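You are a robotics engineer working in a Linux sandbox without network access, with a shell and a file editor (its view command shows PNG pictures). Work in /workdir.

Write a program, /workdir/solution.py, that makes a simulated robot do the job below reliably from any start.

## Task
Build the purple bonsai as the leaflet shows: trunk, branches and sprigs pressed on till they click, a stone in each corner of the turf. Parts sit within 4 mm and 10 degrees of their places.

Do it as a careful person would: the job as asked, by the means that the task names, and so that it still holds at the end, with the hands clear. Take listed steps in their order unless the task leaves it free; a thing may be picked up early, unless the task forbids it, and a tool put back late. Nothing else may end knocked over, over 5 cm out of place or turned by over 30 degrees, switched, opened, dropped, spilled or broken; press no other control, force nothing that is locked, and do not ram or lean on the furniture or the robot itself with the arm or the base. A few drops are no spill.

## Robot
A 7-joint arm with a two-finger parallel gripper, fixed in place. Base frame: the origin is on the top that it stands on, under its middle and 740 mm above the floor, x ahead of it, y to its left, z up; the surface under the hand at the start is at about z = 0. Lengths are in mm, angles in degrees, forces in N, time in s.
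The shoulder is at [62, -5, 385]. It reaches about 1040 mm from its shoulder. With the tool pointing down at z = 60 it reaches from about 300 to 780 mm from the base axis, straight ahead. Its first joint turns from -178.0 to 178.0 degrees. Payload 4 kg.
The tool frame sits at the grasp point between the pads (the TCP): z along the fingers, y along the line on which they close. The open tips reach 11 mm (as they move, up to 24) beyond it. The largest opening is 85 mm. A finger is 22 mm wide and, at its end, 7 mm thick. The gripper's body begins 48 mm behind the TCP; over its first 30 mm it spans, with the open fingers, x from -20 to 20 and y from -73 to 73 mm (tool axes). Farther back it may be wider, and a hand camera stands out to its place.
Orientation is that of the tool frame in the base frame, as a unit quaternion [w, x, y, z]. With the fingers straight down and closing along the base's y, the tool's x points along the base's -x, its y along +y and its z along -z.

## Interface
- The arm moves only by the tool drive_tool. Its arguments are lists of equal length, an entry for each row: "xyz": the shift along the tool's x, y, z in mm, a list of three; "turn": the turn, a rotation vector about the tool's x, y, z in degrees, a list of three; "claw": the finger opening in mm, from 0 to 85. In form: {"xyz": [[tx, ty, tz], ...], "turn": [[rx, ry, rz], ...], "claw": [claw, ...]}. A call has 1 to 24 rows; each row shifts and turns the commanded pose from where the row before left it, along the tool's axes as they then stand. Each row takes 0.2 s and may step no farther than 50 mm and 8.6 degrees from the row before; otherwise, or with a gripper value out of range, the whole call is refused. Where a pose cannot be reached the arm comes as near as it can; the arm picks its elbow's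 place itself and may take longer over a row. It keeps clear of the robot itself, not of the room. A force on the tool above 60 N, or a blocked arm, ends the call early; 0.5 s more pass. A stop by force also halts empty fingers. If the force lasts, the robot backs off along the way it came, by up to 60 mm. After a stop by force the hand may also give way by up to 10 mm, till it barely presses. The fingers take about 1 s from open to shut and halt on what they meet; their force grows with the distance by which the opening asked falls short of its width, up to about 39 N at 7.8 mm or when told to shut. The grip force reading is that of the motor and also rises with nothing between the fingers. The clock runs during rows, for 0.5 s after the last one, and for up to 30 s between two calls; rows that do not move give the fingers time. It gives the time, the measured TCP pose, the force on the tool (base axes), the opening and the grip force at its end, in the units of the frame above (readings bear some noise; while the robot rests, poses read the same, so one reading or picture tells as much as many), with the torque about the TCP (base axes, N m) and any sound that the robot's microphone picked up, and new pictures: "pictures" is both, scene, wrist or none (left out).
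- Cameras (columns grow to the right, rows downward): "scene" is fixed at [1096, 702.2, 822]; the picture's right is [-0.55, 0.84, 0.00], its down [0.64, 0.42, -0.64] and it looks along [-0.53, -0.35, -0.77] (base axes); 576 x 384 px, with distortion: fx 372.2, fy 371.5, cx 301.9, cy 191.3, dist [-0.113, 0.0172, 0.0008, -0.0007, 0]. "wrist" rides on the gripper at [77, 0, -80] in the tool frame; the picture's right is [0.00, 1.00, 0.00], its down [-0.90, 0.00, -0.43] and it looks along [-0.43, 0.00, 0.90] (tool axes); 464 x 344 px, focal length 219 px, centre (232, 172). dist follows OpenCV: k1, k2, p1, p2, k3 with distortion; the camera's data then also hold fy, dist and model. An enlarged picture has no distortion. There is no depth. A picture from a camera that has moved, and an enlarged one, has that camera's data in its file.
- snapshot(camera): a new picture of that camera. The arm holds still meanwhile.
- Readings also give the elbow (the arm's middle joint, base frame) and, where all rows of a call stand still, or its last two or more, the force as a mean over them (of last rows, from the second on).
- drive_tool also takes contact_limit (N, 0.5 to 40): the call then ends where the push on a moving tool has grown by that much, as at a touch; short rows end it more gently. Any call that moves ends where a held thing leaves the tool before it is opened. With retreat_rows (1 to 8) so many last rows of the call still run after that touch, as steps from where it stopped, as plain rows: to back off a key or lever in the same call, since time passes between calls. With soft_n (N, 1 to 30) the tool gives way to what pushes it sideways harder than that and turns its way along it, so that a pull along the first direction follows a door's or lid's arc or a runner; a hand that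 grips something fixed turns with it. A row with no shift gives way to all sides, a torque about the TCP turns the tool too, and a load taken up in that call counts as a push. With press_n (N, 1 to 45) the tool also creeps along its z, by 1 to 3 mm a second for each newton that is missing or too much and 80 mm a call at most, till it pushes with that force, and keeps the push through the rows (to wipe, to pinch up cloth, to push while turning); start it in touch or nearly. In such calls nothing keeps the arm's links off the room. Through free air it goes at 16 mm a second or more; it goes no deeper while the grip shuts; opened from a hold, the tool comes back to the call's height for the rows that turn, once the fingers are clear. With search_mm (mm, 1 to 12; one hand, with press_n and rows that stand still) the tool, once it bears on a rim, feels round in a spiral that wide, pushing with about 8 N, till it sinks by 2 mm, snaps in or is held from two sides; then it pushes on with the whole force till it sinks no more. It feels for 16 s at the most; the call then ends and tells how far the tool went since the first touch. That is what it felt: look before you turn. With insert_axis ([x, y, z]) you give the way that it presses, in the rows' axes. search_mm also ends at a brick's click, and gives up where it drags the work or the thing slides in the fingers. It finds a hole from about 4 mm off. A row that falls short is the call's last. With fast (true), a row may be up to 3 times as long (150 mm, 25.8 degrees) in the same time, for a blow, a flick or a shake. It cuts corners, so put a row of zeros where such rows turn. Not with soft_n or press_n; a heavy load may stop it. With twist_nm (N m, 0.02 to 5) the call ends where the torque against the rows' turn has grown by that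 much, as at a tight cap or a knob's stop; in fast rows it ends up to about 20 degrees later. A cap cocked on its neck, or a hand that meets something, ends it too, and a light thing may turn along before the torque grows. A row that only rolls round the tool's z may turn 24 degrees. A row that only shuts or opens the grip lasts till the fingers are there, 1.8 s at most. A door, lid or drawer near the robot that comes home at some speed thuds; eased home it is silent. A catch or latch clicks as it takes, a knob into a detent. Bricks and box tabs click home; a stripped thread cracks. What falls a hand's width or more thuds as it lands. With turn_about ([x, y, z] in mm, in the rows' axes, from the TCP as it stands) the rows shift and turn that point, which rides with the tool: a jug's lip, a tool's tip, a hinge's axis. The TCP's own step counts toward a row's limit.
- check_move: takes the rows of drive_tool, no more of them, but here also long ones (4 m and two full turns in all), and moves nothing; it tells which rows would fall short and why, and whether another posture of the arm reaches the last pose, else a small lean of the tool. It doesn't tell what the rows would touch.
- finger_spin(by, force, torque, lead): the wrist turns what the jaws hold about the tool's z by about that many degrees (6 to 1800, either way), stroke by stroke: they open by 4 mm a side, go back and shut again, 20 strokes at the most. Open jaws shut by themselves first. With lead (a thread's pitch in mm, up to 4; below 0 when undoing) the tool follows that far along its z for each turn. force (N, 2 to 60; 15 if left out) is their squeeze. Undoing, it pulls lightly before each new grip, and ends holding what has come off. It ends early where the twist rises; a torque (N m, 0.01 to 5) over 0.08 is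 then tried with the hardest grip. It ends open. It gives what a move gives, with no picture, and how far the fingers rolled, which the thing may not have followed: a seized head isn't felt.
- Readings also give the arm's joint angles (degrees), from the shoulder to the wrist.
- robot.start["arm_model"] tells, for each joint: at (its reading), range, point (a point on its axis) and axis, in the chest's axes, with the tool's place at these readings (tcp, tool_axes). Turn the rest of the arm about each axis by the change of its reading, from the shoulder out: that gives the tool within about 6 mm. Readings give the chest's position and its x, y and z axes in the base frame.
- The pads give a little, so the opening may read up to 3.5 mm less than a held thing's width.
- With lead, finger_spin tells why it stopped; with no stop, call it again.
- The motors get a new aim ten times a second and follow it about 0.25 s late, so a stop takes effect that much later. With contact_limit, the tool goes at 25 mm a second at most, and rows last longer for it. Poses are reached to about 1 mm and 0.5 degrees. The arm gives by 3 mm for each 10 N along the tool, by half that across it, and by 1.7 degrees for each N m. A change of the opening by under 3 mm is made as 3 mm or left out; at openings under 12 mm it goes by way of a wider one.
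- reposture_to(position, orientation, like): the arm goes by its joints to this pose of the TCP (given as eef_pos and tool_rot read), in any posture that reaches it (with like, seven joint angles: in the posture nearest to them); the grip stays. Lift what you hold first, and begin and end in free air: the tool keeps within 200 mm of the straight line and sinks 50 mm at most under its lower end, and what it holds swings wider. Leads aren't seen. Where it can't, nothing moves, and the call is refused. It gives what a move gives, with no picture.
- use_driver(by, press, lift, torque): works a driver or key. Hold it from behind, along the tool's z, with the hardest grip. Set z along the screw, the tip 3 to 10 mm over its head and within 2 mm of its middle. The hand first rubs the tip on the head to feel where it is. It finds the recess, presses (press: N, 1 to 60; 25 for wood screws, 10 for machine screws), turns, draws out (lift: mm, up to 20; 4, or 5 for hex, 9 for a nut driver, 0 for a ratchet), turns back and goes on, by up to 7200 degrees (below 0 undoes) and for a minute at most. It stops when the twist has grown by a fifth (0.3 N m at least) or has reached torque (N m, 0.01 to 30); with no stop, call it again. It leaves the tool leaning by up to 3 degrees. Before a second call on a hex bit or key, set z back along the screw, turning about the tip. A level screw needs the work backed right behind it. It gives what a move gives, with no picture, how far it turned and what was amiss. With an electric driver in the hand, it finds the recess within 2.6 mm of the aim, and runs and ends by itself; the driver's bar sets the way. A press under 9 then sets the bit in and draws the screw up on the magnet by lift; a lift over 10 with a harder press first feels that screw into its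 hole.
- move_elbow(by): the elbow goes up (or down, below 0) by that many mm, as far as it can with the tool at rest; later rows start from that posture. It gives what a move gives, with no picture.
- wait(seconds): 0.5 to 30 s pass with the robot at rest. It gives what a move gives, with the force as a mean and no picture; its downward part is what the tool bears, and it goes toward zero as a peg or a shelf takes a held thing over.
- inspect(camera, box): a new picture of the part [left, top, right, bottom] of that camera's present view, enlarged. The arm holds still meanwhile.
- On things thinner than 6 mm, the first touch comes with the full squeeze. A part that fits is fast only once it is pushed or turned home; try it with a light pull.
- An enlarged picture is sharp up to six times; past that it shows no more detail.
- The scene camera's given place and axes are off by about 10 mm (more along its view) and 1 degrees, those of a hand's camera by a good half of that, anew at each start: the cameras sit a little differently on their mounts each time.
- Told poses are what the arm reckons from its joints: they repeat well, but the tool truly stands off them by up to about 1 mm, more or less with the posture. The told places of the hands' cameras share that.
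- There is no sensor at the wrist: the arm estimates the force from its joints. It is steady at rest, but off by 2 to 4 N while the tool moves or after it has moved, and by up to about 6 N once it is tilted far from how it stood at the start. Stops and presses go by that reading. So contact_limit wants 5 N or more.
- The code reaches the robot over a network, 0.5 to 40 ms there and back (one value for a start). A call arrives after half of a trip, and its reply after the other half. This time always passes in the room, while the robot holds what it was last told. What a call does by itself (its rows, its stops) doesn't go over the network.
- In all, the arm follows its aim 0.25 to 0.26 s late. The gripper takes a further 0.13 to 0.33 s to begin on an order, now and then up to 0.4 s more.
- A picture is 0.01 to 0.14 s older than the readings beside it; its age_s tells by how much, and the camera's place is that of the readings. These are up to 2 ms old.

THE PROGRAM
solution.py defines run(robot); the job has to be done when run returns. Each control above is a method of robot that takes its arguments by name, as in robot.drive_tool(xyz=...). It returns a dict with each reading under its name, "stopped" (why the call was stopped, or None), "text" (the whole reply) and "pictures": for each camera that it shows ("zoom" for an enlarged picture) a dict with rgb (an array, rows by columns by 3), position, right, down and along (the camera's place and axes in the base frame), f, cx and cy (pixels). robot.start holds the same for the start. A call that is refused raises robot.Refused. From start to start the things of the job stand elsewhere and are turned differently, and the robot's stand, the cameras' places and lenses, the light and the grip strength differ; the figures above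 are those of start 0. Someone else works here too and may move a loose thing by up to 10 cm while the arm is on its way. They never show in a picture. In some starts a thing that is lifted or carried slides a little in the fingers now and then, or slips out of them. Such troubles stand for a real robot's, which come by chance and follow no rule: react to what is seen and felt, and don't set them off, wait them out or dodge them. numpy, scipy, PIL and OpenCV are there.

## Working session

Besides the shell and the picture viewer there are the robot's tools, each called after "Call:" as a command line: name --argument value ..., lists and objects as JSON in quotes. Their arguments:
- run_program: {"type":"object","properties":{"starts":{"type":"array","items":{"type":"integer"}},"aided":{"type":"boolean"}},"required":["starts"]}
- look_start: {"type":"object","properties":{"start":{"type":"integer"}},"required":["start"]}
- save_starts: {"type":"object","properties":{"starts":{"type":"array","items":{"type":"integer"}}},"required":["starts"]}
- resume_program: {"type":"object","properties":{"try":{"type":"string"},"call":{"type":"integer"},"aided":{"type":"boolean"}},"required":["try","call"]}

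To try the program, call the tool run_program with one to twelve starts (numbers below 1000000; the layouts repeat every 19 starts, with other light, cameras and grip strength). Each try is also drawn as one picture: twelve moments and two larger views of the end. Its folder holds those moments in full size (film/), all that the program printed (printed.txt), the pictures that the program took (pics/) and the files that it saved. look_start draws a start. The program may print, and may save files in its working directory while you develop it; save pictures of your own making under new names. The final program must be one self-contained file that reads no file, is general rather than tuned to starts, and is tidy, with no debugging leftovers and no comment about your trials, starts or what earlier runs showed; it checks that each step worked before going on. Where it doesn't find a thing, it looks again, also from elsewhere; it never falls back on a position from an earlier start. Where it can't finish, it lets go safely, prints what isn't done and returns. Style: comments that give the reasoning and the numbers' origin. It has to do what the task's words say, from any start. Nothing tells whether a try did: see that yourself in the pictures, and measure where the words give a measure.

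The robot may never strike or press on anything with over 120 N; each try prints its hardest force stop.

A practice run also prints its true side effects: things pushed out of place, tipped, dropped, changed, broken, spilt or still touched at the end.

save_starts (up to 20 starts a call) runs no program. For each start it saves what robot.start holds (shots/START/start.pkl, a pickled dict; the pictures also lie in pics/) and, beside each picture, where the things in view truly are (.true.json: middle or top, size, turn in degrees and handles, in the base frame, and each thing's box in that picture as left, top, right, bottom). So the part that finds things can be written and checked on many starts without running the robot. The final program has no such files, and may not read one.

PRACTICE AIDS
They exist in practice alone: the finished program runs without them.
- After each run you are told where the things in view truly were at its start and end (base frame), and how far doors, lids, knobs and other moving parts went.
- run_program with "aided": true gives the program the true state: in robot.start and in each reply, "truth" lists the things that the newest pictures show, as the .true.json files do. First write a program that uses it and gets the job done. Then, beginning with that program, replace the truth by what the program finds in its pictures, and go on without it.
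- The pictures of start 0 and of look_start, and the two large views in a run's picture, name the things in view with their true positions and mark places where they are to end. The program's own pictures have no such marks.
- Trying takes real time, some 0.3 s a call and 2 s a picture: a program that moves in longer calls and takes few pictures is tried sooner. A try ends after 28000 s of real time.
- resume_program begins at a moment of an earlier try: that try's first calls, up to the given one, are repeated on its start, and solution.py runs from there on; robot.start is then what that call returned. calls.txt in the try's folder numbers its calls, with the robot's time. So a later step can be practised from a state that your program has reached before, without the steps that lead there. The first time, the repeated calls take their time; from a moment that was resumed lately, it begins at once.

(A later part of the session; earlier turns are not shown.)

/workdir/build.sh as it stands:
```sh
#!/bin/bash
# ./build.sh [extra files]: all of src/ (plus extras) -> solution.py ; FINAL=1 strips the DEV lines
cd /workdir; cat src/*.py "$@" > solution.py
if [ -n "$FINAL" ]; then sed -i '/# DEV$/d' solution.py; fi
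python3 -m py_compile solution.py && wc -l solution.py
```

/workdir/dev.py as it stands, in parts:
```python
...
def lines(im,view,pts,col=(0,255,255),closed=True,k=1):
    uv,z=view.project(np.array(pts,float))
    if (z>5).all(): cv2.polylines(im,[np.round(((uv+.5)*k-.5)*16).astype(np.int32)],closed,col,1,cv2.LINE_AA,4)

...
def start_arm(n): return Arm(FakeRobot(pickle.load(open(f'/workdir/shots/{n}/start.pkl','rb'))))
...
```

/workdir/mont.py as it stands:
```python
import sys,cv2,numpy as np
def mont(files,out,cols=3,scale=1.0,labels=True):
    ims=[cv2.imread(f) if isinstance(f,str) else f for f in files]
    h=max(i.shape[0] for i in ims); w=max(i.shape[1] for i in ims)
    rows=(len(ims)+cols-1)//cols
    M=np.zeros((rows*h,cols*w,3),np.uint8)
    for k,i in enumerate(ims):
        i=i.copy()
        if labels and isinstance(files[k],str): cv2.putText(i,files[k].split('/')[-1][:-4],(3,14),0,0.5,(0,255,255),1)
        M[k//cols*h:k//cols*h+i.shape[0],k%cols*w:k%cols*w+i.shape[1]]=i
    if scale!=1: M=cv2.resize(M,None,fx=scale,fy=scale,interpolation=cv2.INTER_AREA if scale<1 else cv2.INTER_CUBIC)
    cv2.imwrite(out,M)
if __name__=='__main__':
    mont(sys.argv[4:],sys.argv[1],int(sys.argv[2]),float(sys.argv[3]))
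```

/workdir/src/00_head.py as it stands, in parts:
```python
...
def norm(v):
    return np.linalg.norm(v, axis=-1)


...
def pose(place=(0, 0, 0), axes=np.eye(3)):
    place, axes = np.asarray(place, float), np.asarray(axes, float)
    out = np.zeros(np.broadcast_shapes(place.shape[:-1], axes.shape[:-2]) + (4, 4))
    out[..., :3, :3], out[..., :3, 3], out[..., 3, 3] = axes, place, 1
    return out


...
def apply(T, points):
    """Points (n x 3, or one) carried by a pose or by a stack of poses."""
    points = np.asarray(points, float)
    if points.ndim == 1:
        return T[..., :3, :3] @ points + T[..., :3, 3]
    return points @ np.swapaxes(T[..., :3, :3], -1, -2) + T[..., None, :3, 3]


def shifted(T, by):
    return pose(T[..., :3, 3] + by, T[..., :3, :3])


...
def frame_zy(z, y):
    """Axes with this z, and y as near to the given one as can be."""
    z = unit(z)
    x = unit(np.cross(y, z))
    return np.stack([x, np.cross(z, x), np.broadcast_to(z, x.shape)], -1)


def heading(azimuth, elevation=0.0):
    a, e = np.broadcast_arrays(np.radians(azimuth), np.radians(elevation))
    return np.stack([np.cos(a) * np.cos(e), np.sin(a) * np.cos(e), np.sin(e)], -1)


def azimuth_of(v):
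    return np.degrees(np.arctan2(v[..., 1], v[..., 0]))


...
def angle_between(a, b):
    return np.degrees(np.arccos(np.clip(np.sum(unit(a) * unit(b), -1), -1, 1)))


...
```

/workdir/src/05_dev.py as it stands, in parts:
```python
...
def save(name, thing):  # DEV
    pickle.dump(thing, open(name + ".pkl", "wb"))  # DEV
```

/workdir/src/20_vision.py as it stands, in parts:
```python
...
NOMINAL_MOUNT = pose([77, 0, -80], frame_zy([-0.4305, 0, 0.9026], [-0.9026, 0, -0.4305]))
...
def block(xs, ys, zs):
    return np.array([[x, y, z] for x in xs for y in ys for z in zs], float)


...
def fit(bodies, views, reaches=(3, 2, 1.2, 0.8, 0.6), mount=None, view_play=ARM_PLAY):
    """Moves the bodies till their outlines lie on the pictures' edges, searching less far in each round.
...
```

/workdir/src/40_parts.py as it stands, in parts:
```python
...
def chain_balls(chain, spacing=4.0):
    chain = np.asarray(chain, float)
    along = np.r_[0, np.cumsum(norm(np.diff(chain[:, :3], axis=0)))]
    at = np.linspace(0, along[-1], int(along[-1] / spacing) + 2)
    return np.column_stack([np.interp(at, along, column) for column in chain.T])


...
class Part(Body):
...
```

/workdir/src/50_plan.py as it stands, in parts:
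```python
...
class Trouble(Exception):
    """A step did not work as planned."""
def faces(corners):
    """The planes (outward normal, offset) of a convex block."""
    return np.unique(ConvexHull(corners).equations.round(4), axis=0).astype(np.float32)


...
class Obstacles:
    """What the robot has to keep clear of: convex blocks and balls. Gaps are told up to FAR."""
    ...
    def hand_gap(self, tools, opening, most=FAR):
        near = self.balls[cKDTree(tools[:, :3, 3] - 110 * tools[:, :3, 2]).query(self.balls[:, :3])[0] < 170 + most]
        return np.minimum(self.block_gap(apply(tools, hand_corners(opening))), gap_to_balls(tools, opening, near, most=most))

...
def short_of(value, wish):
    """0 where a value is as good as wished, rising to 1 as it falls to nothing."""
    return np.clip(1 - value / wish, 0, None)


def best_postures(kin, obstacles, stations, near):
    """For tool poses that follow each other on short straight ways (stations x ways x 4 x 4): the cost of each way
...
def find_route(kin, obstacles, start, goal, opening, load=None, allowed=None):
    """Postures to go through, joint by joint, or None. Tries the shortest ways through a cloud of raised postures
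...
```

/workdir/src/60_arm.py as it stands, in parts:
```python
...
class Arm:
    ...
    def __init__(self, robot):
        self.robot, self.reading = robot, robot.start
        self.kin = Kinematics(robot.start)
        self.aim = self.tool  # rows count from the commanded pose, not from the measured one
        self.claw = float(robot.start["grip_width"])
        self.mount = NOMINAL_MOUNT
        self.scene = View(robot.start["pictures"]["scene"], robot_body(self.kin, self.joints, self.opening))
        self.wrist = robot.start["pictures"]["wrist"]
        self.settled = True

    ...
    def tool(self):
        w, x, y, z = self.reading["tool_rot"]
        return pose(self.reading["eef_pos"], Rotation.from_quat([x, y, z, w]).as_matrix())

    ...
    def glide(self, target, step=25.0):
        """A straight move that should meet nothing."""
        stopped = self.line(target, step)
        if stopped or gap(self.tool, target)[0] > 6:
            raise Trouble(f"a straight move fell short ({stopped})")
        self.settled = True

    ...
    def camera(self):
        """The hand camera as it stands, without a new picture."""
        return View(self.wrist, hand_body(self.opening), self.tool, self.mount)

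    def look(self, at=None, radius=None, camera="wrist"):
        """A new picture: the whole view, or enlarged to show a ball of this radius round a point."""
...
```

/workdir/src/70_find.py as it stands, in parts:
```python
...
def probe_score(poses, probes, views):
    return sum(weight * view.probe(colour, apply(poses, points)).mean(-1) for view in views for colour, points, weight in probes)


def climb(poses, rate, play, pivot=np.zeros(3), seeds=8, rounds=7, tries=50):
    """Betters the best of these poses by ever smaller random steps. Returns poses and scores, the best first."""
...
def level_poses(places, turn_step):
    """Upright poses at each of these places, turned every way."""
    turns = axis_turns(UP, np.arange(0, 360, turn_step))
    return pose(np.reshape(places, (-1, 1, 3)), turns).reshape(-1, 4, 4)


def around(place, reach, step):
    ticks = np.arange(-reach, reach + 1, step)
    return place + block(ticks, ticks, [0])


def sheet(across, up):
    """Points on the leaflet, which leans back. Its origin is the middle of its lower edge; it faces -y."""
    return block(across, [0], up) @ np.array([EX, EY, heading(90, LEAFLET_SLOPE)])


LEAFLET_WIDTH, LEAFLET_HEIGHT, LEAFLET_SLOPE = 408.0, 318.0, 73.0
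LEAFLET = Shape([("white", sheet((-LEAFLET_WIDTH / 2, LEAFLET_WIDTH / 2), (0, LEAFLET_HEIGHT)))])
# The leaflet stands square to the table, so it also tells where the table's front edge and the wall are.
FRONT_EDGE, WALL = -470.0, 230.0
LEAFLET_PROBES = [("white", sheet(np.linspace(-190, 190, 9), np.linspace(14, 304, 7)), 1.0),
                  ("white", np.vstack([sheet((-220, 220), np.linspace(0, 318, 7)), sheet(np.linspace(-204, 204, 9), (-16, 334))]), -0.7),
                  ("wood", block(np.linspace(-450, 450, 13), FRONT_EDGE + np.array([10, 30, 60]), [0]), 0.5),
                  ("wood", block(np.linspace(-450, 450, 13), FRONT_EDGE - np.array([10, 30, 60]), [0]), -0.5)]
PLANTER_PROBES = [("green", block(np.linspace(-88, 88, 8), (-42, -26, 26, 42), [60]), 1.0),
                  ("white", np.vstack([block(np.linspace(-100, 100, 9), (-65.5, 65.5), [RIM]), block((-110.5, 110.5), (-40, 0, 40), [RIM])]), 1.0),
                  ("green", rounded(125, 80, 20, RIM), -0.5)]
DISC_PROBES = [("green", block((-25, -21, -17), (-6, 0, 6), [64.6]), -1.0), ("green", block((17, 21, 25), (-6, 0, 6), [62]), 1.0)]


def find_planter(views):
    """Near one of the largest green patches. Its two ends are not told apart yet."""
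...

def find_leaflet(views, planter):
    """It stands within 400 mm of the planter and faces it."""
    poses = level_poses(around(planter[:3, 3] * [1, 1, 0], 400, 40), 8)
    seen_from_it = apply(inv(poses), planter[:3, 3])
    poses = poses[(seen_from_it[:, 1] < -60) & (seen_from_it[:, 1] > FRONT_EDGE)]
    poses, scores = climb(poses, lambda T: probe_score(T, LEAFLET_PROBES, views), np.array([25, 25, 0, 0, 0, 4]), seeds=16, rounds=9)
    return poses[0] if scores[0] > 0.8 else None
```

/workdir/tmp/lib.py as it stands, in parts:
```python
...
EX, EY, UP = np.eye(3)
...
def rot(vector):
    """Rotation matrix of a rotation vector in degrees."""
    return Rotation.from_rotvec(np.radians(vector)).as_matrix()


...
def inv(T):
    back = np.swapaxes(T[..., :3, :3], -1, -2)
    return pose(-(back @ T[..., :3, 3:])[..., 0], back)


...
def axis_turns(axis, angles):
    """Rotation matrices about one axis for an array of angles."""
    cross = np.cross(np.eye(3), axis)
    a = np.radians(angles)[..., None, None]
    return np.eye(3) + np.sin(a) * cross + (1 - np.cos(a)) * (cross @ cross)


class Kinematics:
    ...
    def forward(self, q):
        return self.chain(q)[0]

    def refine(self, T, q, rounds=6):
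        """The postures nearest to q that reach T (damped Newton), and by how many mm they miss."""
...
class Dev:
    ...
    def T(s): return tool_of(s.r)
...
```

View /workdir/tmp/m.png

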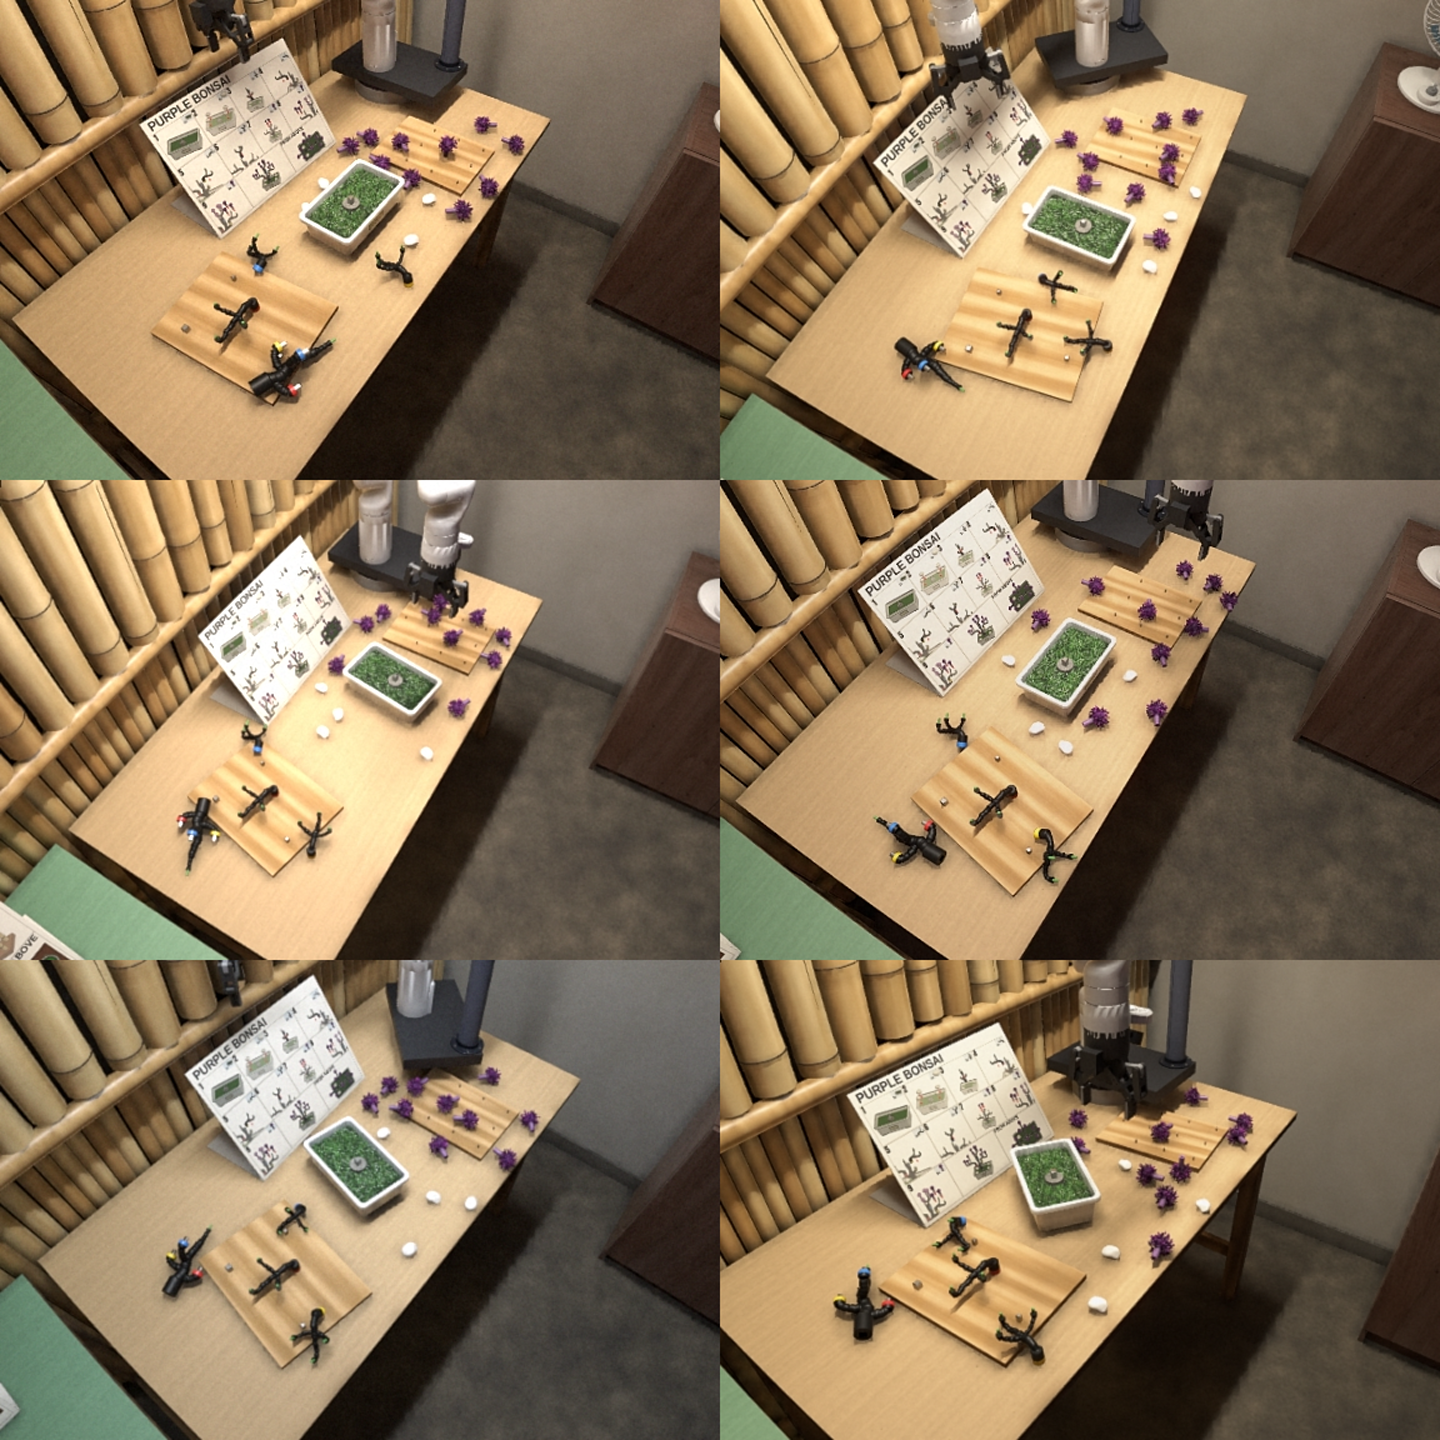

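```bash
cd /workdir && python3 - <<'E'
s=open('src/70_find.py').read()
a=s.index('def sheet(across, up):'); b=s.index('PLANTER_PROBES =')
s=s[:a]+'''def sheet(across, up):
    """Points on the leaflet, which leans back by 30 degrees. Its origin is the middle of its lower edge; it faces -y."""
    return block(across, [0], up) @ np.array([EX, EY, heading(90, 60)])


def edge_probes(points, outward, steps):
    """Wood on the inside of an edge, and none outside it."""
    return [("wood", np.vstack([points + side * step * np.asarray(outward) for step in steps]), -0.5 * side) for side in (-1, 1)]


# The leaflet is 421 x 306 mm and stands about 460 mm behind the table's front edge, nearly square to it.
LEAFLET_PROBES = [("white", sheet(np.linspace(-196, 196, 9), np.linspace(16, 294, 7)), 1.0),
                  ("white", np.vstack([sheet((-226, 226), np.linspace(0, 306, 7)), sheet(np.linspace(-210, 210, 9), (-12, 322))]), -0.7),
                  *edge_probes(block(np.linspace(-450, 450, 13), [-460], [0]), -EY, (25, 45, 70))]
# The table is 1280 x 700 mm. Its origin is the middle of its front edge; the robot stands at its +x end.
TABLE_HALF, TABLE_DEPTH = 640.0, 700.0
TABLE_PROBES = [*edge_probes(block(np.linspace(-600, 600, 25), [0], [0]), -EY, (4, 10, 20, 40)),
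                *edge_probes(block([TABLE_HALF], np.linspace(30, 250, 6), [0]), EX, (8, 20, 50, 100)),
                *edge_probes(block([-TABLE_HALF], np.linspace(30, 600, 12), [0]), -EX, (8, 20, 50, 100))]
'''+s[b:]
a=s.index('def find_leaflet(')
s=s[:a]+'''def find_leaflet(views, planter):
    """It stands within 400 mm of the planter and faces it."""
    poses = level_poses(around(planter[:3, 3] * [1, 1, 0], 400, 40), 8)
    seen_from_it = apply(inv(poses), planter[:3, 3])
    poses = poses[(seen_from_it[:, 1] < -60) & (seen_from_it[:, 1] > -460)]
    poses, scores = climb(poses, lambda T: probe_score(T, LEAFLET_PROBES, views), np.array([25, 25, 0, 0, 0, 4]), seeds=16, rounds=9)
    return poses[0] if scores[0] > 0.8 else None


def find_table(views, leaflet):
    poses = leaflet @ pose(block(np.arange(-300, 301, 30), np.arange(-500, -420, 15), [0]))
    return climb(poses, lambda T: probe_score(T, TABLE_PROBES, views), np.array([20, 20, 0, 0, 0, 4]), rounds=9)[0][0]


'''
open('src/70_find.py','w').write(s)
E
cat > tmp/t1.py <<'E'
import sys; sys.path.insert(0,'/workdir')
from dev import *
ims=[]
for n in list(range(19))+[19,20,21,22,24,31,37,38,57,1000,1019]:
    a=start_arm(n); v=a.scene; t0=time.time()
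    P=find_planter([v]); L=find_leaflet([v],P); T=find_table([v],L)
    print(n,'leaflet in table',(inv(T)@L)[:2,3].round(),round(azimuth_of((inv(T)@L)[:3,0]),1),'base',inv(T)[:2,3].round(),'yaw',round(azimuth_of(T[:3,0]),1),'planter',(inv(T)@P)[:2,3].round(),'%.2f %.2f %.1fs'%(probe_score(L,LEAFLET_PROBES,[v]),probe_score(T,TABLE_PROBES,[v]),time.time()-t0))
    im=v.rgb[...,::-1].astype(np.uint8).copy()
    lines(im,v,apply(L,sheet((-210,210),(0,306))[[0,1,3,2]]),(0,0,255))
    pts=chain_balls([(-640,0,0,0),(640,0,0,0),(640,700,0,0),(-640,700,0,0),(-640,0,0,0)],40)[:,:3]
    lines(im,v,apply(T,pts)); ims.append(im)
mont([ims[k] for k in (0,3,5,9,11,18)],'tmp/m.png',3,0.8)
E
python3 tmp/t1.py
```

```text
0 leaflet in table [-49. 469.] -0.6 base [469. 511.] yaw 179.2 planter [-38. 253.] 2.49 2.29 0.3s
1 leaflet in table [ 27. 450.] -1.2 base [540. 500.] yaw -179.5 planter [  1. 264.] 2.55 2.09 0.3s
2 leaflet in table [ 36. 456.] 2.8 base [556. 498.] yaw -179.9 planter [ 11. 249.] 1.90 2.55 0.3s
3 leaflet in table [  2. 444.] -0.8 base [501. 515.] yaw 133.4 planter [-54. 230.] 2.18 2.24 0.3s
4 leaflet in table [-109.  461.] -0.5 base [523. 475.] yaw -179.4 planter [ -9. 249.] 2.65 2.90 0.3s
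5 leaflet in table [-84. 461.] -0.8 base [537. 493.] yaw 135.2 planter [-19. 276.] 2.57 2.48 0.3s
6 leaflet in table [-48. 470.] -0.3 base [560. 479.] yaw 135.0 planter [ 26. 253.] 2.22 2.08 0.3s
7 leaflet in table [-22. 456.] -0.3 base [518. 434.] yaw -179.2 planter [-14. 242.] 2.12 2.53 0.3s
8 leaflet in table [ 47. 463.] 0.7 base [553. 480.] yaw 179.5 planter [  2. 248.] 2.46 2.24 0.3s
9 leaflet in table [ 34. 456.] -2.6 base [528. 481.] yaw -179.8 planter [ 88. 231.] 2.62 2.53 0.3s
10 leaflet in table [-30. 441.] 0.5 base [487. 418.] yaw 179.5 planter [-17. 247.] 2.29 2.04 0.3s
11 leaflet in table [-66. 454.] -0.3 base [424. 477.] yaw -179.5 planter [-47. 302.] 2.49 2.16 0.3s
12 leaflet in table [  2. 462.] -3.0 base [529. 462.] yaw -179.0 planter [ -3. 249.] 2.51 2.18 0.3s
13 leaflet in table [-38. 437.] -0.3 base [507. 466.] yaw -179.3 planter [-55. 265.] 2.44 2.05 0.3s
14 leaflet in table [-135.  471.] -0.3 base [437. 480.] yaw 179.8 planter [-54. 259.] 2.55 1.88 0.3s
15 leaflet in table [  4. 440.] 0.2 base [529. 487.] yaw 180.0 planter [  4. 246.] 2.37 2.42 0.3s
16 leaflet in table [ 82. 467.] -0.7 base [499. 486.] yaw 178.6 planter [  6. 253.] 1.98 1.73 0.3s
17 leaflet in table [ 65. 477.] -0.3 base [515. 482.] yaw -179.9 planter [-54. 287.] 2.54 2.11 0.3s
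18 leaflet in table [ 38. 467.] 1.7 base [531. 421.] yaw -134.4 planter [-24. 282.] 2.58 2.63 0.3s
19 leaflet in table [-38. 470.] -0.9 base [503. 493.] yaw -179.7 planter [-27. 255.] 2.53 2.15 0.3s
20 leaflet in table [ 54. 444.] 0.3 base [584. 476.] yaw 179.5 planter [ 39. 263.] 2.45 2.17 0.3s
21 leaflet in table [ -7. 451.] 0.0 base [483. 505.] yaw 179.6 planter [-18. 246.] 2.62 2.87 0.3s
22 leaflet in table [-23. 452.] -1.7 base [473. 487.] yaw 134.5 planter [-74. 238.] 2.58 1.73 0.3s
24 leaflet in table [-66. 482.] 0.1 base [512. 480.] yaw 135.1 planter [-10. 283.] 2.45 2.04 0.3s
31 leaflet in table [-24. 469.] -2.4 base [450. 476.] yaw 179.6 planter [-28. 252.] 2.52 2.21 0.3s
37 leaflet in table [ 22. 476.] 1.7 base [461. 422.] yaw -134.6 planter [-51. 289.] 2.49 2.28 0.3s
38 leaflet in table [-19. 457.] -1.8 base [540. 473.] yaw -179.1 planter [ -5. 248.] 2.65 2.64 0.3s
57 leaflet in table [-17. 451.] -0.3 base [545. 492.] yaw 179.4 planter [ -0. 246.] 2.60 2.26 0.3s
1000 leaflet in table [-10. 458.] -2.3 base [519. 470.] yaw -178.8 planter [-15. 246.] 2.60 2.27 0.3s
1019 leaflet in table [  4. 462.] -2.5 base [542. 487.] yaw 179.3 planter [  1. 251.] 2.30 2.64 0.3s
```

View /workdir/tmp/m.png

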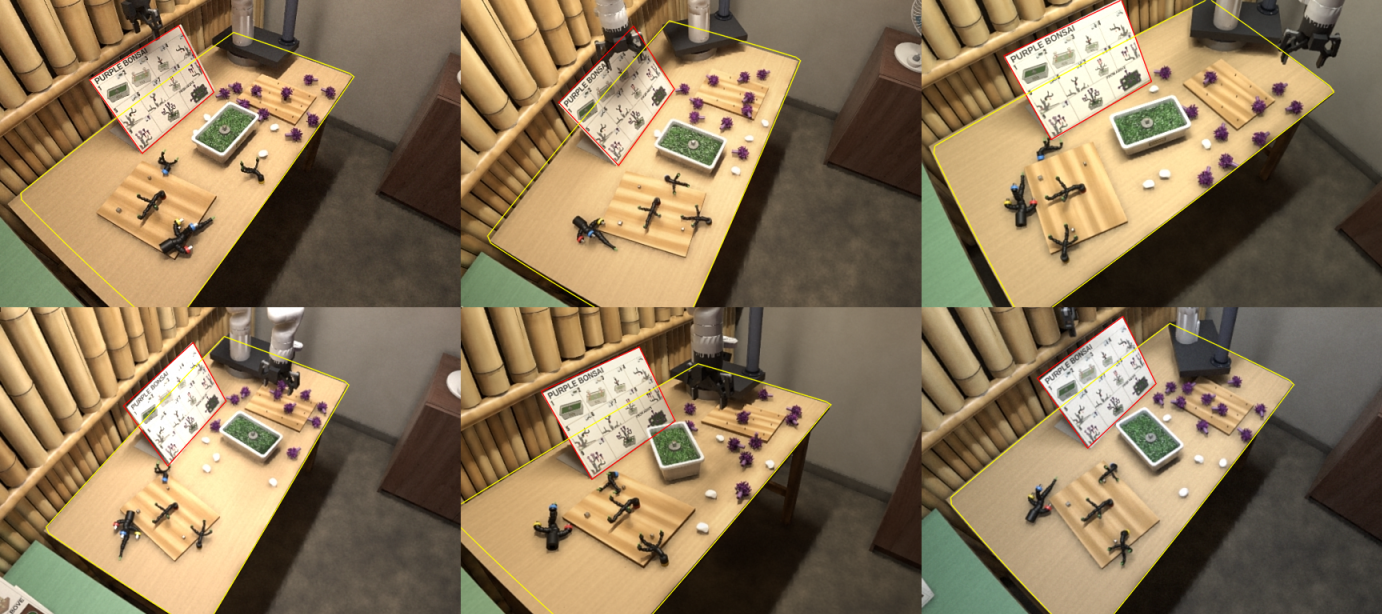

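```bash
cd /workdir && cat > src/80_bench.py <<'E'
# ---------------------------------------------------------------- the work bench: what is where, and moving over it

class Bench:
    def __init__(self, robot):
        self.arm = Arm(robot)
        self.kin = self.arm.kin
        self.planter = self.table = self.leaflet = self.held = None
        self.boards, self.loose, self.built = [], [], []
        self.surveyed = False

    def obstacles(self, without=()):
        """Till all things are found, the lowest 130 mm over the table count as taken."""
        tent = np.vstack([sheet((-225, 225), (0, 325)) - 15 * EY, block((-225, 225), (-20, 260), [0])])
        bounds = [[0, -1, 0, TABLE_DEPTH - 45], [-1, 0, 0, TABLE_HALF + 250]]  # the bamboo wall's rails; the side wall
        blocks = [TABLE_TOP - np.float32([0, 0, 0, 0 if self.surveyed else 130]), faces(apply(self.leaflet, tent)), *STAND_BLOCKS,
                  *(np.float32([plane]) @ inv(self.table).astype(np.float32) for plane in bounds),
                  faces(apply(self.planter.pose, block((-108, 108), (-63, 63), (0, TURF - 1))))]
        things = [thing for thing in (self.planter, *self.boards, *self.loose, *self.built) if thing not in without]
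        return Obstacles(blocks, [STAND_BALLS] + [thing.balls for thing in things])

    def over_table(self, points, margin):
        local = apply(inv(self.table), points)
        return (np.abs(local[..., 0]) < TABLE_HALF - margin) & (local[..., 1] > margin) & (local[..., 1] < TABLE_DEPTH - margin)

    def travel(self, q, tool, obstacles):
        """To a tool pose, in a posture near q. What is carried stays over the table, in case it should slip."""
        q, miss = self.kin.refine(tool, q)
        load = allowed = None
        if self.held:
            load = self.held.balls
            ends = np.array([self.arm.tool[:3, 3], tool[:3, 3]])

            def allowed(places):
                return self.over_table(places, 60) | (norm((places[:, None] - ends)[..., :2]).min(1) < 70)
        route = find_route(self.kin, obstacles, self.arm.joints, q, round(self.arm.opening), load, allowed) if miss < 2 else None
        if route is None:
            log("no route, miss", miss)  # DEV
            return False
        self.arm.follow(route)
        return True

    def vantage(self, target, distance, elevations=(88, 70, 55), unlike=(), rolled=False):
        """Points the hand camera at a target, from a side (or with a roll) unlike that of earlier views."""
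        sides = np.vstack([heading(np.arange(0, 360, 30.0 if e < 85 else 360), e) for e in elevations])
        axes = frame_zy(-sides, EY)[:, None] @ axis_turns(UP, np.arange(0, 360, 30.0))
        cameras = pose((target + distance * sides)[:, None], axes).reshape(-1, 4, 4)
        tools, obstacles = cameras @ inv(self.arm.mount), self.obstacles()
        room = obstacles.hand_gap(tools, round(self.arm.opening)) > 30
        cameras, tools = cameras[room], tools[room]
        cost, q = best_postures(self.kin, obstacles, [tools], self.arm.joints) if room.any() else (np.zeros(0), None)
        for view in unlike:
            cost += 5 * short_of(angle_between(cameras[:, :3, 3] - target, view.pose[:3, 3] - target), 42)
            cost += 3 * rolled * short_of(angle_between(cameras[:, :3, 0], view.pose[:3, 0]), 80)
        for k in np.argsort(cost)[:6]:
            if np.isfinite(cost[k]) and self.travel(q[k], tools[k], obstacles):
                return
        raise Trouble("no place to look from")

    def find_room(self, view):
        planter = find_planter([view]) if self.planter is None else self.planter.pose
        leaflet = None if planter is None else find_leaflet([view], planter)
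        if leaflet is None:
            return False
        self.planter = self.planter or Part(PLANTER, planter, play=(15, 15, 0.5, 0.05, 0.05, 5))
        self.leaflet, self.table = leaflet, find_table([view], leaflet)
        return True

    def calibrate(self):
        """Finds the planter, and with it how the two cameras really sit."""
        arm = self.arm
        arm.glide(shifted(arm.aim, max(420 - arm.aim[2, 3], 20) * UP))  # the leaflet is 270 mm high
        if not self.find_room(arm.scene) and not self.find_room(arm.look(camera="scene")):
            raise Trouble("the planter and the leaflet are not to be seen")
        DEV["tag"] = "cal"  # DEV
        views = []
        for distance in (380, 300, 260, 330, 260, 400):
            middle = apply(self.planter.pose, [0, 0, 60])
            self.vantage(middle, distance, unlike=views, rolled=True)
            views.append(arm.look(middle, 125 if views else 220))
            if len(views) == 1:
                found = find_planter(views)
                self.planter.pose = self.planter.pose if found is None else found
        arm.mount = fit([self.planter], views, (20, 15, 10, 6, 4, 3, 2, 1.2, 0.8, 0.6), NOMINAL_MOUNT)
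        ends = np.array([self.planter.pose, self.planter.pose @ pose(axes=rot(180 * UP))])
        self.planter.pose = ends[probe_score(ends, DISC_PROBES, views).argmax()]
        arm.mount = fit([self.planter], views, mount=arm.mount)
        log("planter", self.planter.pose[:3, 3], azimuth_of(self.planter.pose[:3, 0]), "match", self.planter.match, probe_score(ends, DISC_PROBES, views), "mount", arm.mount[:3, 3])  # DEV
        self.calibration_views = views


E
cat > exp/e5.py <<'E'
def run(robot):
    DEV["robot"] = robot
    b = Bench(robot); arm = b.arm
    try:
        b.calibrate()
        T = {}
        def note(things):
            for t in things: T[(t["name"], tuple(np.round(np.array(t["centre"]) / 20)))] = t
        note(robot.start["truth"]["things"] if isinstance(robot.start["truth"], dict) else robot.start["truth"])
        rng = np.random.default_rng(1)
        for zone, xy in (("near", (330, 240)), ("far", (-370, 250))):
            at = apply(b.table, [*xy, 20]); views = []
            for k in range(3):
                b.vantage(at, 400, unlike=views)
                DEV["tag"] = zone
                views.append(arm.look())
                DEV["tag"] = zone + "z"
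                if zone == "far":
                    for t in T.values():
                        if "branch" in t["name"] or "trunk" in t["name"]:
                            arm.look(np.array(t["centre"]) + rng.normal(0, 10, 3), 120)
                else:
                    for t in [t for t in T.values() if "sprig" in t["name"]][:3]:
                        arm.look(np.array(t["centre"]) + rng.normal(0, 5, 3), 80)
                if k == 2:
                    DEV["tag"] = "scene" + zone
                    arm.look(apply(b.planter.pose, [0, 0, 60]), 150, "scene")
                    arm.look(apply(b.table, [-370, 250, 20] if zone == "near" else [330, 240, 20]), 290, "scene")
        print("ok", round(time.time() - DEV["t0"]))
    except Trouble as e:
        print("trouble", e)
    save("views", DEV["views"]); save("bench", dict(table=b.table, leaflet=b.leaflet, planter=b.planter.pose, mount=arm.mount))
E
./build.sh exp/e5.py
cat > tmp/t2.py <<'E'
import sys; sys.path.insert(0,'/workdir')
from dev import *
# dry run of the vantage planner with a fake arm
class Fake(FakeRobot):
    class Refused(Exception): pass
for n in (0,3,9,18):
    b=Bench(Fake(pickle.load(open(f'/workdir/shots/{n}/start.pkl','rb')))); a=b.arm
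    def follow(route,a=a):
        for q in route:
            T=a.kin.forward(q); x,y,z,w=Rotation.from_matrix(T[:3,:3]).as_quat(); a.reading=dict(a.reading,eef_pos=T[:3,3],tool_rot=[w,x,y,z]); a.reading['joint angles']=q
        print('  ',len(route),q.round(),T[:3,3].round(),T[:3,2].round(1),'%.2fs'%(time.time()-t0))
    a.follow=follow; t0=time.time()
    follow([a.kin.refine(shifted(a.tool,100*UP),a.joints)[0]])
    b.find_room(a.scene); V=[]
    for d in (380,300,260,330,260,400):
        t0=time.time(); b.vantage(apply(b.planter.pose,[0,0,60]),d,unlike=V,rolled=True); V.append(a.camera())
    for xy in ((330,240),(-370,250)):
        V=[]
        for k in range(3):
            t0=time.time(); b.vantage(apply(b.table,[*xy,20]),400,unlike=V); V.append(a.camera())
E
python3 tmp/t2.py
```

```text
1315 solution.py
   1 [  25.   27.   55.   76.  -22.   88. -152.] [519. -68. 435.] [ 0.  0. -1.] 0.00s
   1 [  28.   28.    0.   84.    4.   72. -147.] [480. 199. 330.] [-0.  -0.1 -1. ] 0.02s
   1 [48. 42. -0. 81. 20. 60.  6.] [493. 338. 237.] [ 0.2 -0.2 -1. ] 0.02s
   1 [ 30.  61.   0.  45.   5.  91. -57.] [575. 269. 204.] [-0.2 -0.2 -1. ] 0.02s
   1 [ 45.  27.  -0. 100.  12.  49.  94.] [423. 299. 264.] [ 0.2 -0.1 -1. ] 0.02s
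   1 [  5.  35.  -0. 111. -51.  34.  27.] [522. 174. 198.] [ 0.1  0.4 -0.9] 0.02s
   1 [  1.  10.   0. 123. 141. -47.   7.] [393. 150. 313.] [ 0.1  0.5 -0.9] 0.02s
   1 [  3.  22.   0. 127. 148. -69. -10.] [222. 165. 286.] [-0.5  0.5 -0.7] 0.02s
   1 [  35.   34.    0.   96.  154.  -74. -115.] [294. 320. 270.] [-0.5  0.2 -0.8] 0.02s
   1 [85. 31.  0. 91. -2. 73. 58.] [ 84. 400. 280.] [-0.1 -0.3 -1. ] 0.02s
   1 [28. 41. -0. 83. 14. 25. 53.] [691. 300. 270.] [ 0.5  0.2 -0.8] 0.01s
   1 [  5.  49.  -0.  59. -22.  45.   3.] [808. 148. 297.] [ 0.4  0.3 -0.8] 0.01s
   1 [  22.   45.   -0.   66.   15.   55. -149.] [707. 193. 278.] [ 0.3 -0.1 -0.9] 0.01s
   1 [ -45.   26.    4.   66.   -2.   87. -131.] [ 400. -368.  438.] [ 0. -0. -1.] 0.00s
   1 [ -43.   37.    0.   76.  -15.   75. -124.] [ 482. -286.  303.] [ 0.1  0.3 -1. ] 0.02s
   1 [-30.  45.  -0.  69. -13.  64.  32.] [ 612. -241.  253.] [ 0.1  0.2 -1. ] 0.02s
   1 [-10.  42.  -0.  84.  12.  53.  93.] [ 588. -148.  207.] [ 0.  -0.2 -1. ] 0.02s
   1 [ 18.  34.   0. 131.  89.  49. 158.] [ 482. -109.  235.] [ 0.4 -0.7 -0.6] 0.02s
   1 [ -5.  72.   0.  27.  24. 100. -48.] [ 662. -177.  197.] [-0.3 -0.4 -0.9] 0.02s
   1 [-56.  55.   0.  52. -40.  88.  55.] [ 553. -376.  301.] [ 0.4  0.5 -0.7] 0.02s
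   1 [-43.  52.   0.  87. -28.  94. 135.] [ 396. -112.  245.] [-0.2  0.8 -0.5] 0.02s
   1 [  7.  45.   0.  74. -12.  91.  84.] [469. 115. 270.] [-0.5  0.2 -0.8] 0.02s
   1 [ 60.  38.   0.  95.  12.  85. 132.] [265. 226. 263.] [-0.1 -0.6 -0.8] 0.02s
   1 [-30.  50.  -0.  57.  -7.  55. 123.] [ 701. -335.  278.] [ 0.3 -0.1 -0.9] 0.01s
   1 [-47.  51.  -0.  61. -24.  42. -31.] [ 639. -502.  270.] [ 0.5 -0.2 -0.8] 0.01s
   1 [-25.  49.  -0.  59.   9.  40.  24.] [ 756. -350.  297.] [ 0.4 -0.3 -0.8] 0.01s
   1 [ 40.  23.  -9.  73.   3.  84. 131.] [389. 340. 431.] [ 0.  0. -1.] 0.00s
   1 [ 43.  31.   0.  80.   1.  81. 134.] [391. 299. 329.] [-0.1 -0.2 -1. ] 0.02s
   1 [31. 46.  0. 69. -2. 75.  4.] [513. 291. 239.] [-0.2 -0.1 -1. ] 0.02s
   1 [  19.   46.    0.   79.  -11.   72. -105.] [489. 206. 203.] [-0.3  0.1 -0.9] 0.02s
   1 [ -11.   31.    0.  115.  -44.   60. -154.] [406. 125. 246.] [-0.1  0.6 -0.8] 0.02s
   1 [44. 41.  0. 87.  8. 59. 42.] [439. 312. 207.] [-0.  -0.2 -1. ] 0.02s
   1 [ 83.  29.   0. 107.  36.  74. 159.] [270. 287. 301.] [ 0.5 -0.4 -0.7] 0.02s
   1 [ 83.  33.   0.  92.   6.  87. 149.] [128. 322. 297.] [ 0.  -0.5 -0.9] 0.02s
   1 [ 55.  32.   0.  89.   5.  74. -49.] [313. 327. 280.] [-0.1 -0.3 -1. ] 0.02s
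   1 [  12.   28.    0.  108.  -14.   74. -122.] [303. 122. 270.] [-0.5  0.1 -0.8] 0.02s
   1 [  7.  45.  -0.  74.  -6.  29. -65.] [791. 115. 270.] [ 0.5  0.1 -0.8] 0.01s
   1 [24. 46. -0. 72.  8. 30. 62.] [745. 286. 270.] [ 0.5  0.2 -0.8] 0.01s
   1 [29. 59. -0. 38. 22. 57. -3.] [816. 305. 297.] [ 0.5 -0.1 -0.8] 0.01s
   1 [ 18.  26. -22.  63.  10.  92. 142.] [481. 252. 464.] [ 0.  0. -1.] 0.00s
   1 [ 46.  40.   0.  69. -27.  81. 110.] [329. 477. 333.] [-0.4  0.2 -0.9] 0.02s
   1 [ 85.  37.   0.  91.  23.  58. 142.] [202. 467. 236.] [ 0.3 -0.1 -0.9] 0.02s
   1 [ 77.  56.   0.  56.  15.  77. -18.] [271. 558. 204.] [ 0.2 -0.2 -1. ] 0.02s
   1 [ 49.  42.   0.  73. -10.  70. -80.] [377. 446. 264.] [-0.2  0.1 -1. ] 0.02s
   1 [  40.   42.    0.   97.  -39.   53. -156.] [319. 420. 197.] [-0.4  0.3 -0.9] 0.02s
   1 [ 35.  46.   0.  63. -31.  78.  26.] [443. 464. 311.] [-0.3  0.4 -0.9] 0.02s
   1 [ 43.  47.   0.  92. -31.  87. 119.] [186. 338. 250.] [-0.8 -0.1 -0.6] 0.02s
   1 [ 84.  43. -37.  82.  12.  92. 112.] [-58. 351. 297.] [ 0.  -0.5 -0.9] 0.02s
   1 [  36.   33.    0.  112.  -20.   77. -141.] [177. 215. 260.] [-0.7 -0.1 -0.7] 0.02s
   1 [  59.   46.   -0.   70.   14.   36. -105.] [478. 609. 271.] [ 0.4  0.3 -0.9] 0.01s
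   1 [ 79.  52.  -0.  67.  47.  35. -14.] [339. 728. 261.] [ 0.5  0.4 -0.7] 0.01s
   1 [ 52.  54.  -0.  48.  -9.  47. -24.] [528. 659. 297.] [ 0.2  0.5 -0.9] 0.01s
```

Call:
run_program --starts '[1,3,9]' --aided true

```text
start 1: the program crashed; ended at 0 s after 1 calls; force stops 0; side effects: none; picture: runs/008_start1/film.png
truly, at the start (base frame, mm): tree planter middle [526.0, 234.0, 41.0], turned -179.0 degrees; marble stone middle [490.0, 119.0, 10.0], turned 29.0 degrees; marble stone middle [502.0, 381.0, 10.0], turned -132.0 degrees; marble stone middle [358.0, 325.0, 10.0], turned -63.0 degrees; marble stone middle [403.0, 111.0, 10.0], turned -3.0 degrees; wrapped trunk middle [986.0, 291.0, 40.0], turned -41.0 degrees; long branch middle [850.0, 266.0, 50.0], turned -166.0 degrees; short branch middle [680.0, 279.0, 21.0], turned 80.0 degrees; forked branch middle [798.0, 74.0, 23.0], turned 108.0 degrees; round sprig middle [198.0, 257.0, 35.0], turned 123.0 degrees; round sprig middle [56.0, 392.0, 21.0], turned 46.0 degrees; round sprig middle [362.0, 261.0, 21.0], turned -165.0 degrees; round sprig middle [240.0, 466.0, 21.0], turned 37.0 degrees; round sprig middle [430.0, 352.0, 21.0], turned -150.0 degrees; round sprig middle [271.0, 243.0, 35.0], turned 149.0 degrees; round sprig middle [359.0, 426.0, 21.0], turned 111.0 degrees
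truly, at the end (base frame, mm): tree planter middle [526.0, 234.0, 41.0], turned -179.0 degrees; marble stone middle [490.0, 119.0, 10.0], turned 29.0 degrees; marble stone middle [502.0, 381.0, 10.0], turned -132.0 degrees; marble stone middle [358.0, 325.0, 10.0], turned -63.0 degrees; marble stone middle [403.0, 111.0, 10.0], turned -3.0 degrees; wrapped trunk middle [986.0, 291.0, 40.0], turned -41.0 degrees; long branch middle [850.0, 266.0, 50.0], turned -166.0 degrees; short branch middle [680.0, 279.0, 21.0], turned 80.0 degrees; forked branch middle [798.0, 74.0, 23.0], turned 108.0 degrees; round sprig middle [198.0, 257.0, 35.0], turned 123.0 degrees; round sprig middle [56.0, 392.0, 21.0], turned 46.0 degrees; round sprig middle [362.0, 261.0, 21.0], turned -165.0 degrees; round sprig middle [240.0, 466.0, 21.0], turned 37.0 degrees; round sprig middle [430.0, 352.0, 21.0], turned -150.0 degrees; round sprig middle [271.0, 243.0, 35.0], turned 149.0 degrees; round sprig middle [359.0, 426.0, 21.0], turned 111.0 degrees
trouble drive_tool was refused: 85.1 is not a number from 0 to 85
Traceback (most recent call last):
  File "solution.py", line 1315, in run
    save("views", DEV["views"]); save("bench", dict(table=b.table, leaflet=b.leaflet, planter=b.planter.pose, mount=arm.mount))
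                                                                                              ^^^^^^^^^^^^^^
AttributeError: 'NoneType' object has no attribute 'pose'

start 3: the program crashed; ended at 0 s after 1 calls; force stops 0; side effects: none; picture: runs/008_start3/film.png
truly, at the start (base frame, mm): tree planter middle [577.0, -220.0, 41.0], turned -136.0 degrees; marble stone middle [711.0, -97.0, 10.0], turned -149.0 degrees; marble stone middle [551.0, 100.0, 10.0], turned -6.0 degrees; marble stone middle [452.0, -315.0, 10.0], turned -19.0 degrees; marble stone middle [598.0, 7.0, 10.0], turned 60.0 degrees; wrapped trunk middle [775.0, -617.0, 35.0], turned 126.0 degrees; long branch middle [775.0, -424.0, 50.0], turned 143.0 degrees; short branch middle [837.0, -295.0, 33.0], turned -117.0 degrees; forked branch middle [690.0, -310.0, 23.0], turned -43.0 degrees; round sprig middle [648.0, -55.0, 21.0], turned 153.0 degrees; round sprig middle [509.0, -55.0, 21.0], turned -149.0 degrees; round sprig middle [361.0, -124.0, 21.0], turned 123.0 degrees; round sprig middle [426.0, 79.0, 35.0], turned -157.0 degrees; round sprig middle [494.0, 49.0, 35.0], turned -96.0 degrees; round sprig middle [304.0, 219.0, 21.0], turned 7.0 degrees; round sprig middle [439.0, -145.0, 21.0], turned -25.0 degrees
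truly, at the end (base frame, mm): tree planter middle [577.0, -220.0, 41.0], turned -136.0 degrees; marble stone middle [711.0, -97.0, 10.0], turned -149.0 degrees; marble stone middle [551.0, 100.0, 10.0], turned -6.0 degrees; marble stone middle [452.0, -315.0, 10.0], turned -19.0 degrees; marble stone middle [598.0, 7.0, 10.0], turned 60.0 degrees; wrapped trunk middle [775.0, -617.0, 35.0], turned 126.0 degrees; long branch middle [775.0, -424.0, 50.0], turned 143.0 degrees; short branch middle [837.0, -295.0, 33.0], turned -117.0 degrees; forked branch middle [690.0, -310.0, 23.0], turned -43.0 degrees; round sprig middle [648.0, -55.0, 21.0], turned 153.0 degrees; round sprig middle [509.0, -55.0, 21.0], turned -149.0 degrees; round sprig middle [361.0, -124.0, 21.0], turned 123.0 degrees; round sprig middle [426.0, 79.0, 35.0], turned -157.0 degrees; round sprig middle [494.0, 49.0, 35.0], turned -96.0 degrees; round sprig middle [304.0, 219.0, 21.0], turned 7.0 degrees; round sprig middle [439.0, -145.0, 21.0], turned -25.0 degrees
trouble drive_tool was refused: 85.1 is not a number from 0 to 85
Traceback (most recent call last):
  File "solution.py", line 1315, in run
    save("views", DEV["views"]); save("bench", dict(table=b.table, leaflet=b.leaflet, planter=b.planter.pose, mount=arm.mount))
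                                                                                              ^^^^^^^^^^^^^^
AttributeError: 'NoneType' object has no attribute 'pose'

start 9: the program crashed; ended at 0 s after 1 calls; force stops 0; side effects: none; picture: runs/008_start9/film.png
truly, at the start (base frame, mm): tree planter middle [426.0, 259.0, 41.0], turned -98.0 degrees; marble stone middle [564.0, 176.0, 10.0], turned -146.0 degrees; marble stone middle [511.0, 90.0, 10.0], turned 83.0 degrees; marble stone middle [629.0, 172.0, 10.0], turned -109.0 degrees; marble stone middle [557.0, 430.0, 10.0], turned -120.0 degrees; wrapped trunk middle [1019.0, 83.0, 40.0], turned 115.0 degrees; long branch middle [883.0, 159.0, 50.0], turned 168.0 degrees; short branch middle [879.0, 310.0, 33.0], turned -160.0 degrees; forked branch middle [733.0, 29.0, 25.0], turned 142.0 degrees; round sprig middle [201.0, 103.0, 21.0], turned 100.0 degrees; round sprig middle [108.0, 451.0, 21.0], turned -49.0 degrees; round sprig middle [143.0, 232.0, 35.0], turned 180.0 degrees; round sprig middle [185.0, 327.0, 35.0], turned 71.0 degrees; round sprig middle [257.0, 73.0, 21.0], turned -168.0 degrees; round sprig middle [75.0, 355.0, 35.0], turned 81.0 degrees; round sprig middle [389.0, 442.0, 21.0], turned 65.0 degrees
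truly, at the end (base frame, mm): tree planter middle [426.0, 259.0, 41.0], turned -98.0 degrees; marble stone middle [564.0, 176.0, 10.0], turned -146.0 degrees; marble stone middle [511.0, 90.0, 10.0], turned 83.0 degrees; marble stone middle [629.0, 172.0, 10.0], turned -109.0 degrees; marble stone middle [557.0, 430.0, 10.0], turned -120.0 degrees; wrapped trunk middle [1019.0, 83.0, 40.0], turned 115.0 degrees; long branch middle [883.0, 159.0, 50.0], turned 168.0 degrees; short branch middle [879.0, 310.0, 33.0], turned -160.0 degrees; forked branch middle [733.0, 29.0, 25.0], turned 142.0 degrees; round sprig middle [201.0, 103.0, 21.0], turned 100.0 degrees; round sprig middle [108.0, 451.0, 21.0], turned -49.0 degrees; round sprig middle [143.0, 232.0, 35.0], turned 180.0 degrees; round sprig middle [185.0, 327.0, 35.0], turned 71.0 degrees; round sprig middle [257.0, 73.0, 21.0], turned -168.0 degrees; round sprig middle [75.0, 355.0, 35.0], turned 81.0 degrees; round sprig middle [389.0, 442.0, 21.0], turned 65.0 degrees
trouble drive_tool was refused: 85.1 is not a number from 0 to 85
Traceback (most recent call last):
  File "solution.py", line 1315, in run
    save("views", DEV["views"]); save("bench", dict(table=b.table, leaflet=b.leaflet, planter=b.planter.pose, mount=arm.mount))
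                                                                                              ^^^^^^^^^^^^^^
AttributeError: 'NoneType' object has no attribute 'pose'
```

```bash
cd /workdir && sed -i 's/self.claw = float(robot.start\["grip_width"\])/self.claw = 85.0/' src/60_arm.py && ./build.sh exp/e5.py
```

```text
1315 solution.py
```

Call:
run_program --starts '[9]' --aided true

```text
start 9: the program ran to its end; ended at 91 s after 70 calls; force stops 0; side effects: none; picture: runs/009_start9/film.png
truly, at the start (base frame, mm): tree planter middle [426.0, 259.0, 41.0], turned -98.0 degrees; marble stone middle [564.0, 176.0, 10.0], turned -146.0 degrees; marble stone middle [511.0, 90.0, 10.0], turned 83.0 degrees; marble stone middle [629.0, 172.0, 10.0], turned -109.0 degrees; marble stone middle [557.0, 430.0, 10.0], turned -120.0 degrees; wrapped trunk middle [1019.0, 83.0, 40.0], turned 115.0 degrees; long branch middle [883.0, 159.0, 50.0], turned 168.0 degrees; short branch middle [879.0, 310.0, 33.0], turned -160.0 degrees; forked branch middle [733.0, 29.0, 25.0], turned 142.0 degrees; round sprig middle [201.0, 103.0, 21.0], turned 100.0 degrees; round sprig middle [108.0, 451.0, 21.0], turned -49.0 degrees; round sprig middle [143.0, 232.0, 35.0], turned 180.0 degrees; round sprig middle [185.0, 327.0, 35.0], turned 71.0 degrees; round sprig middle [257.0, 73.0, 21.0], turned -168.0 degrees; round sprig middle [75.0, 355.0, 35.0], turned 81.0 degrees; round sprig middle [389.0, 442.0, 21.0], turned 65.0 degrees
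truly, at the end (base frame, mm): tree planter middle [426.0, 259.0, 41.0], turned -98.0 degrees; marble stone middle [511.0, 90.0, 10.0], turned 83.0 degrees; marble stone middle [629.0, 172.0, 10.0], turned -109.0 degrees; marble stone middle [557.0, 430.0, 10.0], turned -120.0 degrees; wrapped trunk middle [1019.0, 83.0, 40.0], turned 115.0 degrees; long branch middle [883.0, 159.0, 50.0], turned 168.0 degrees; short branch middle [879.0, 310.0, 33.0], turned -160.0 degrees; forked branch middle [733.0, 29.0, 25.0], turned 142.0 degrees; round sprig middle [108.0, 451.0, 21.0], turned -49.0 degrees; round sprig middle [143.0, 232.0, 35.0], turned 180.0 degrees; round sprig middle [185.0, 327.0, 35.0], turned 71.0 degrees; round sprig middle [257.0, 73.0, 21.0], turned -168.0 degrees; round sprig middle [75.0, 355.0, 35.0], turned 81.0 degrees; round sprig middle [389.0, 442.0, 21.0], turned 65.0 degrees; round sprig middle [99.0, 242.0, 44.0], turned 180.0 degrees; round sprig middle [197.0, 446.0, 21.0], turned -176.0 degrees
ok 55
```

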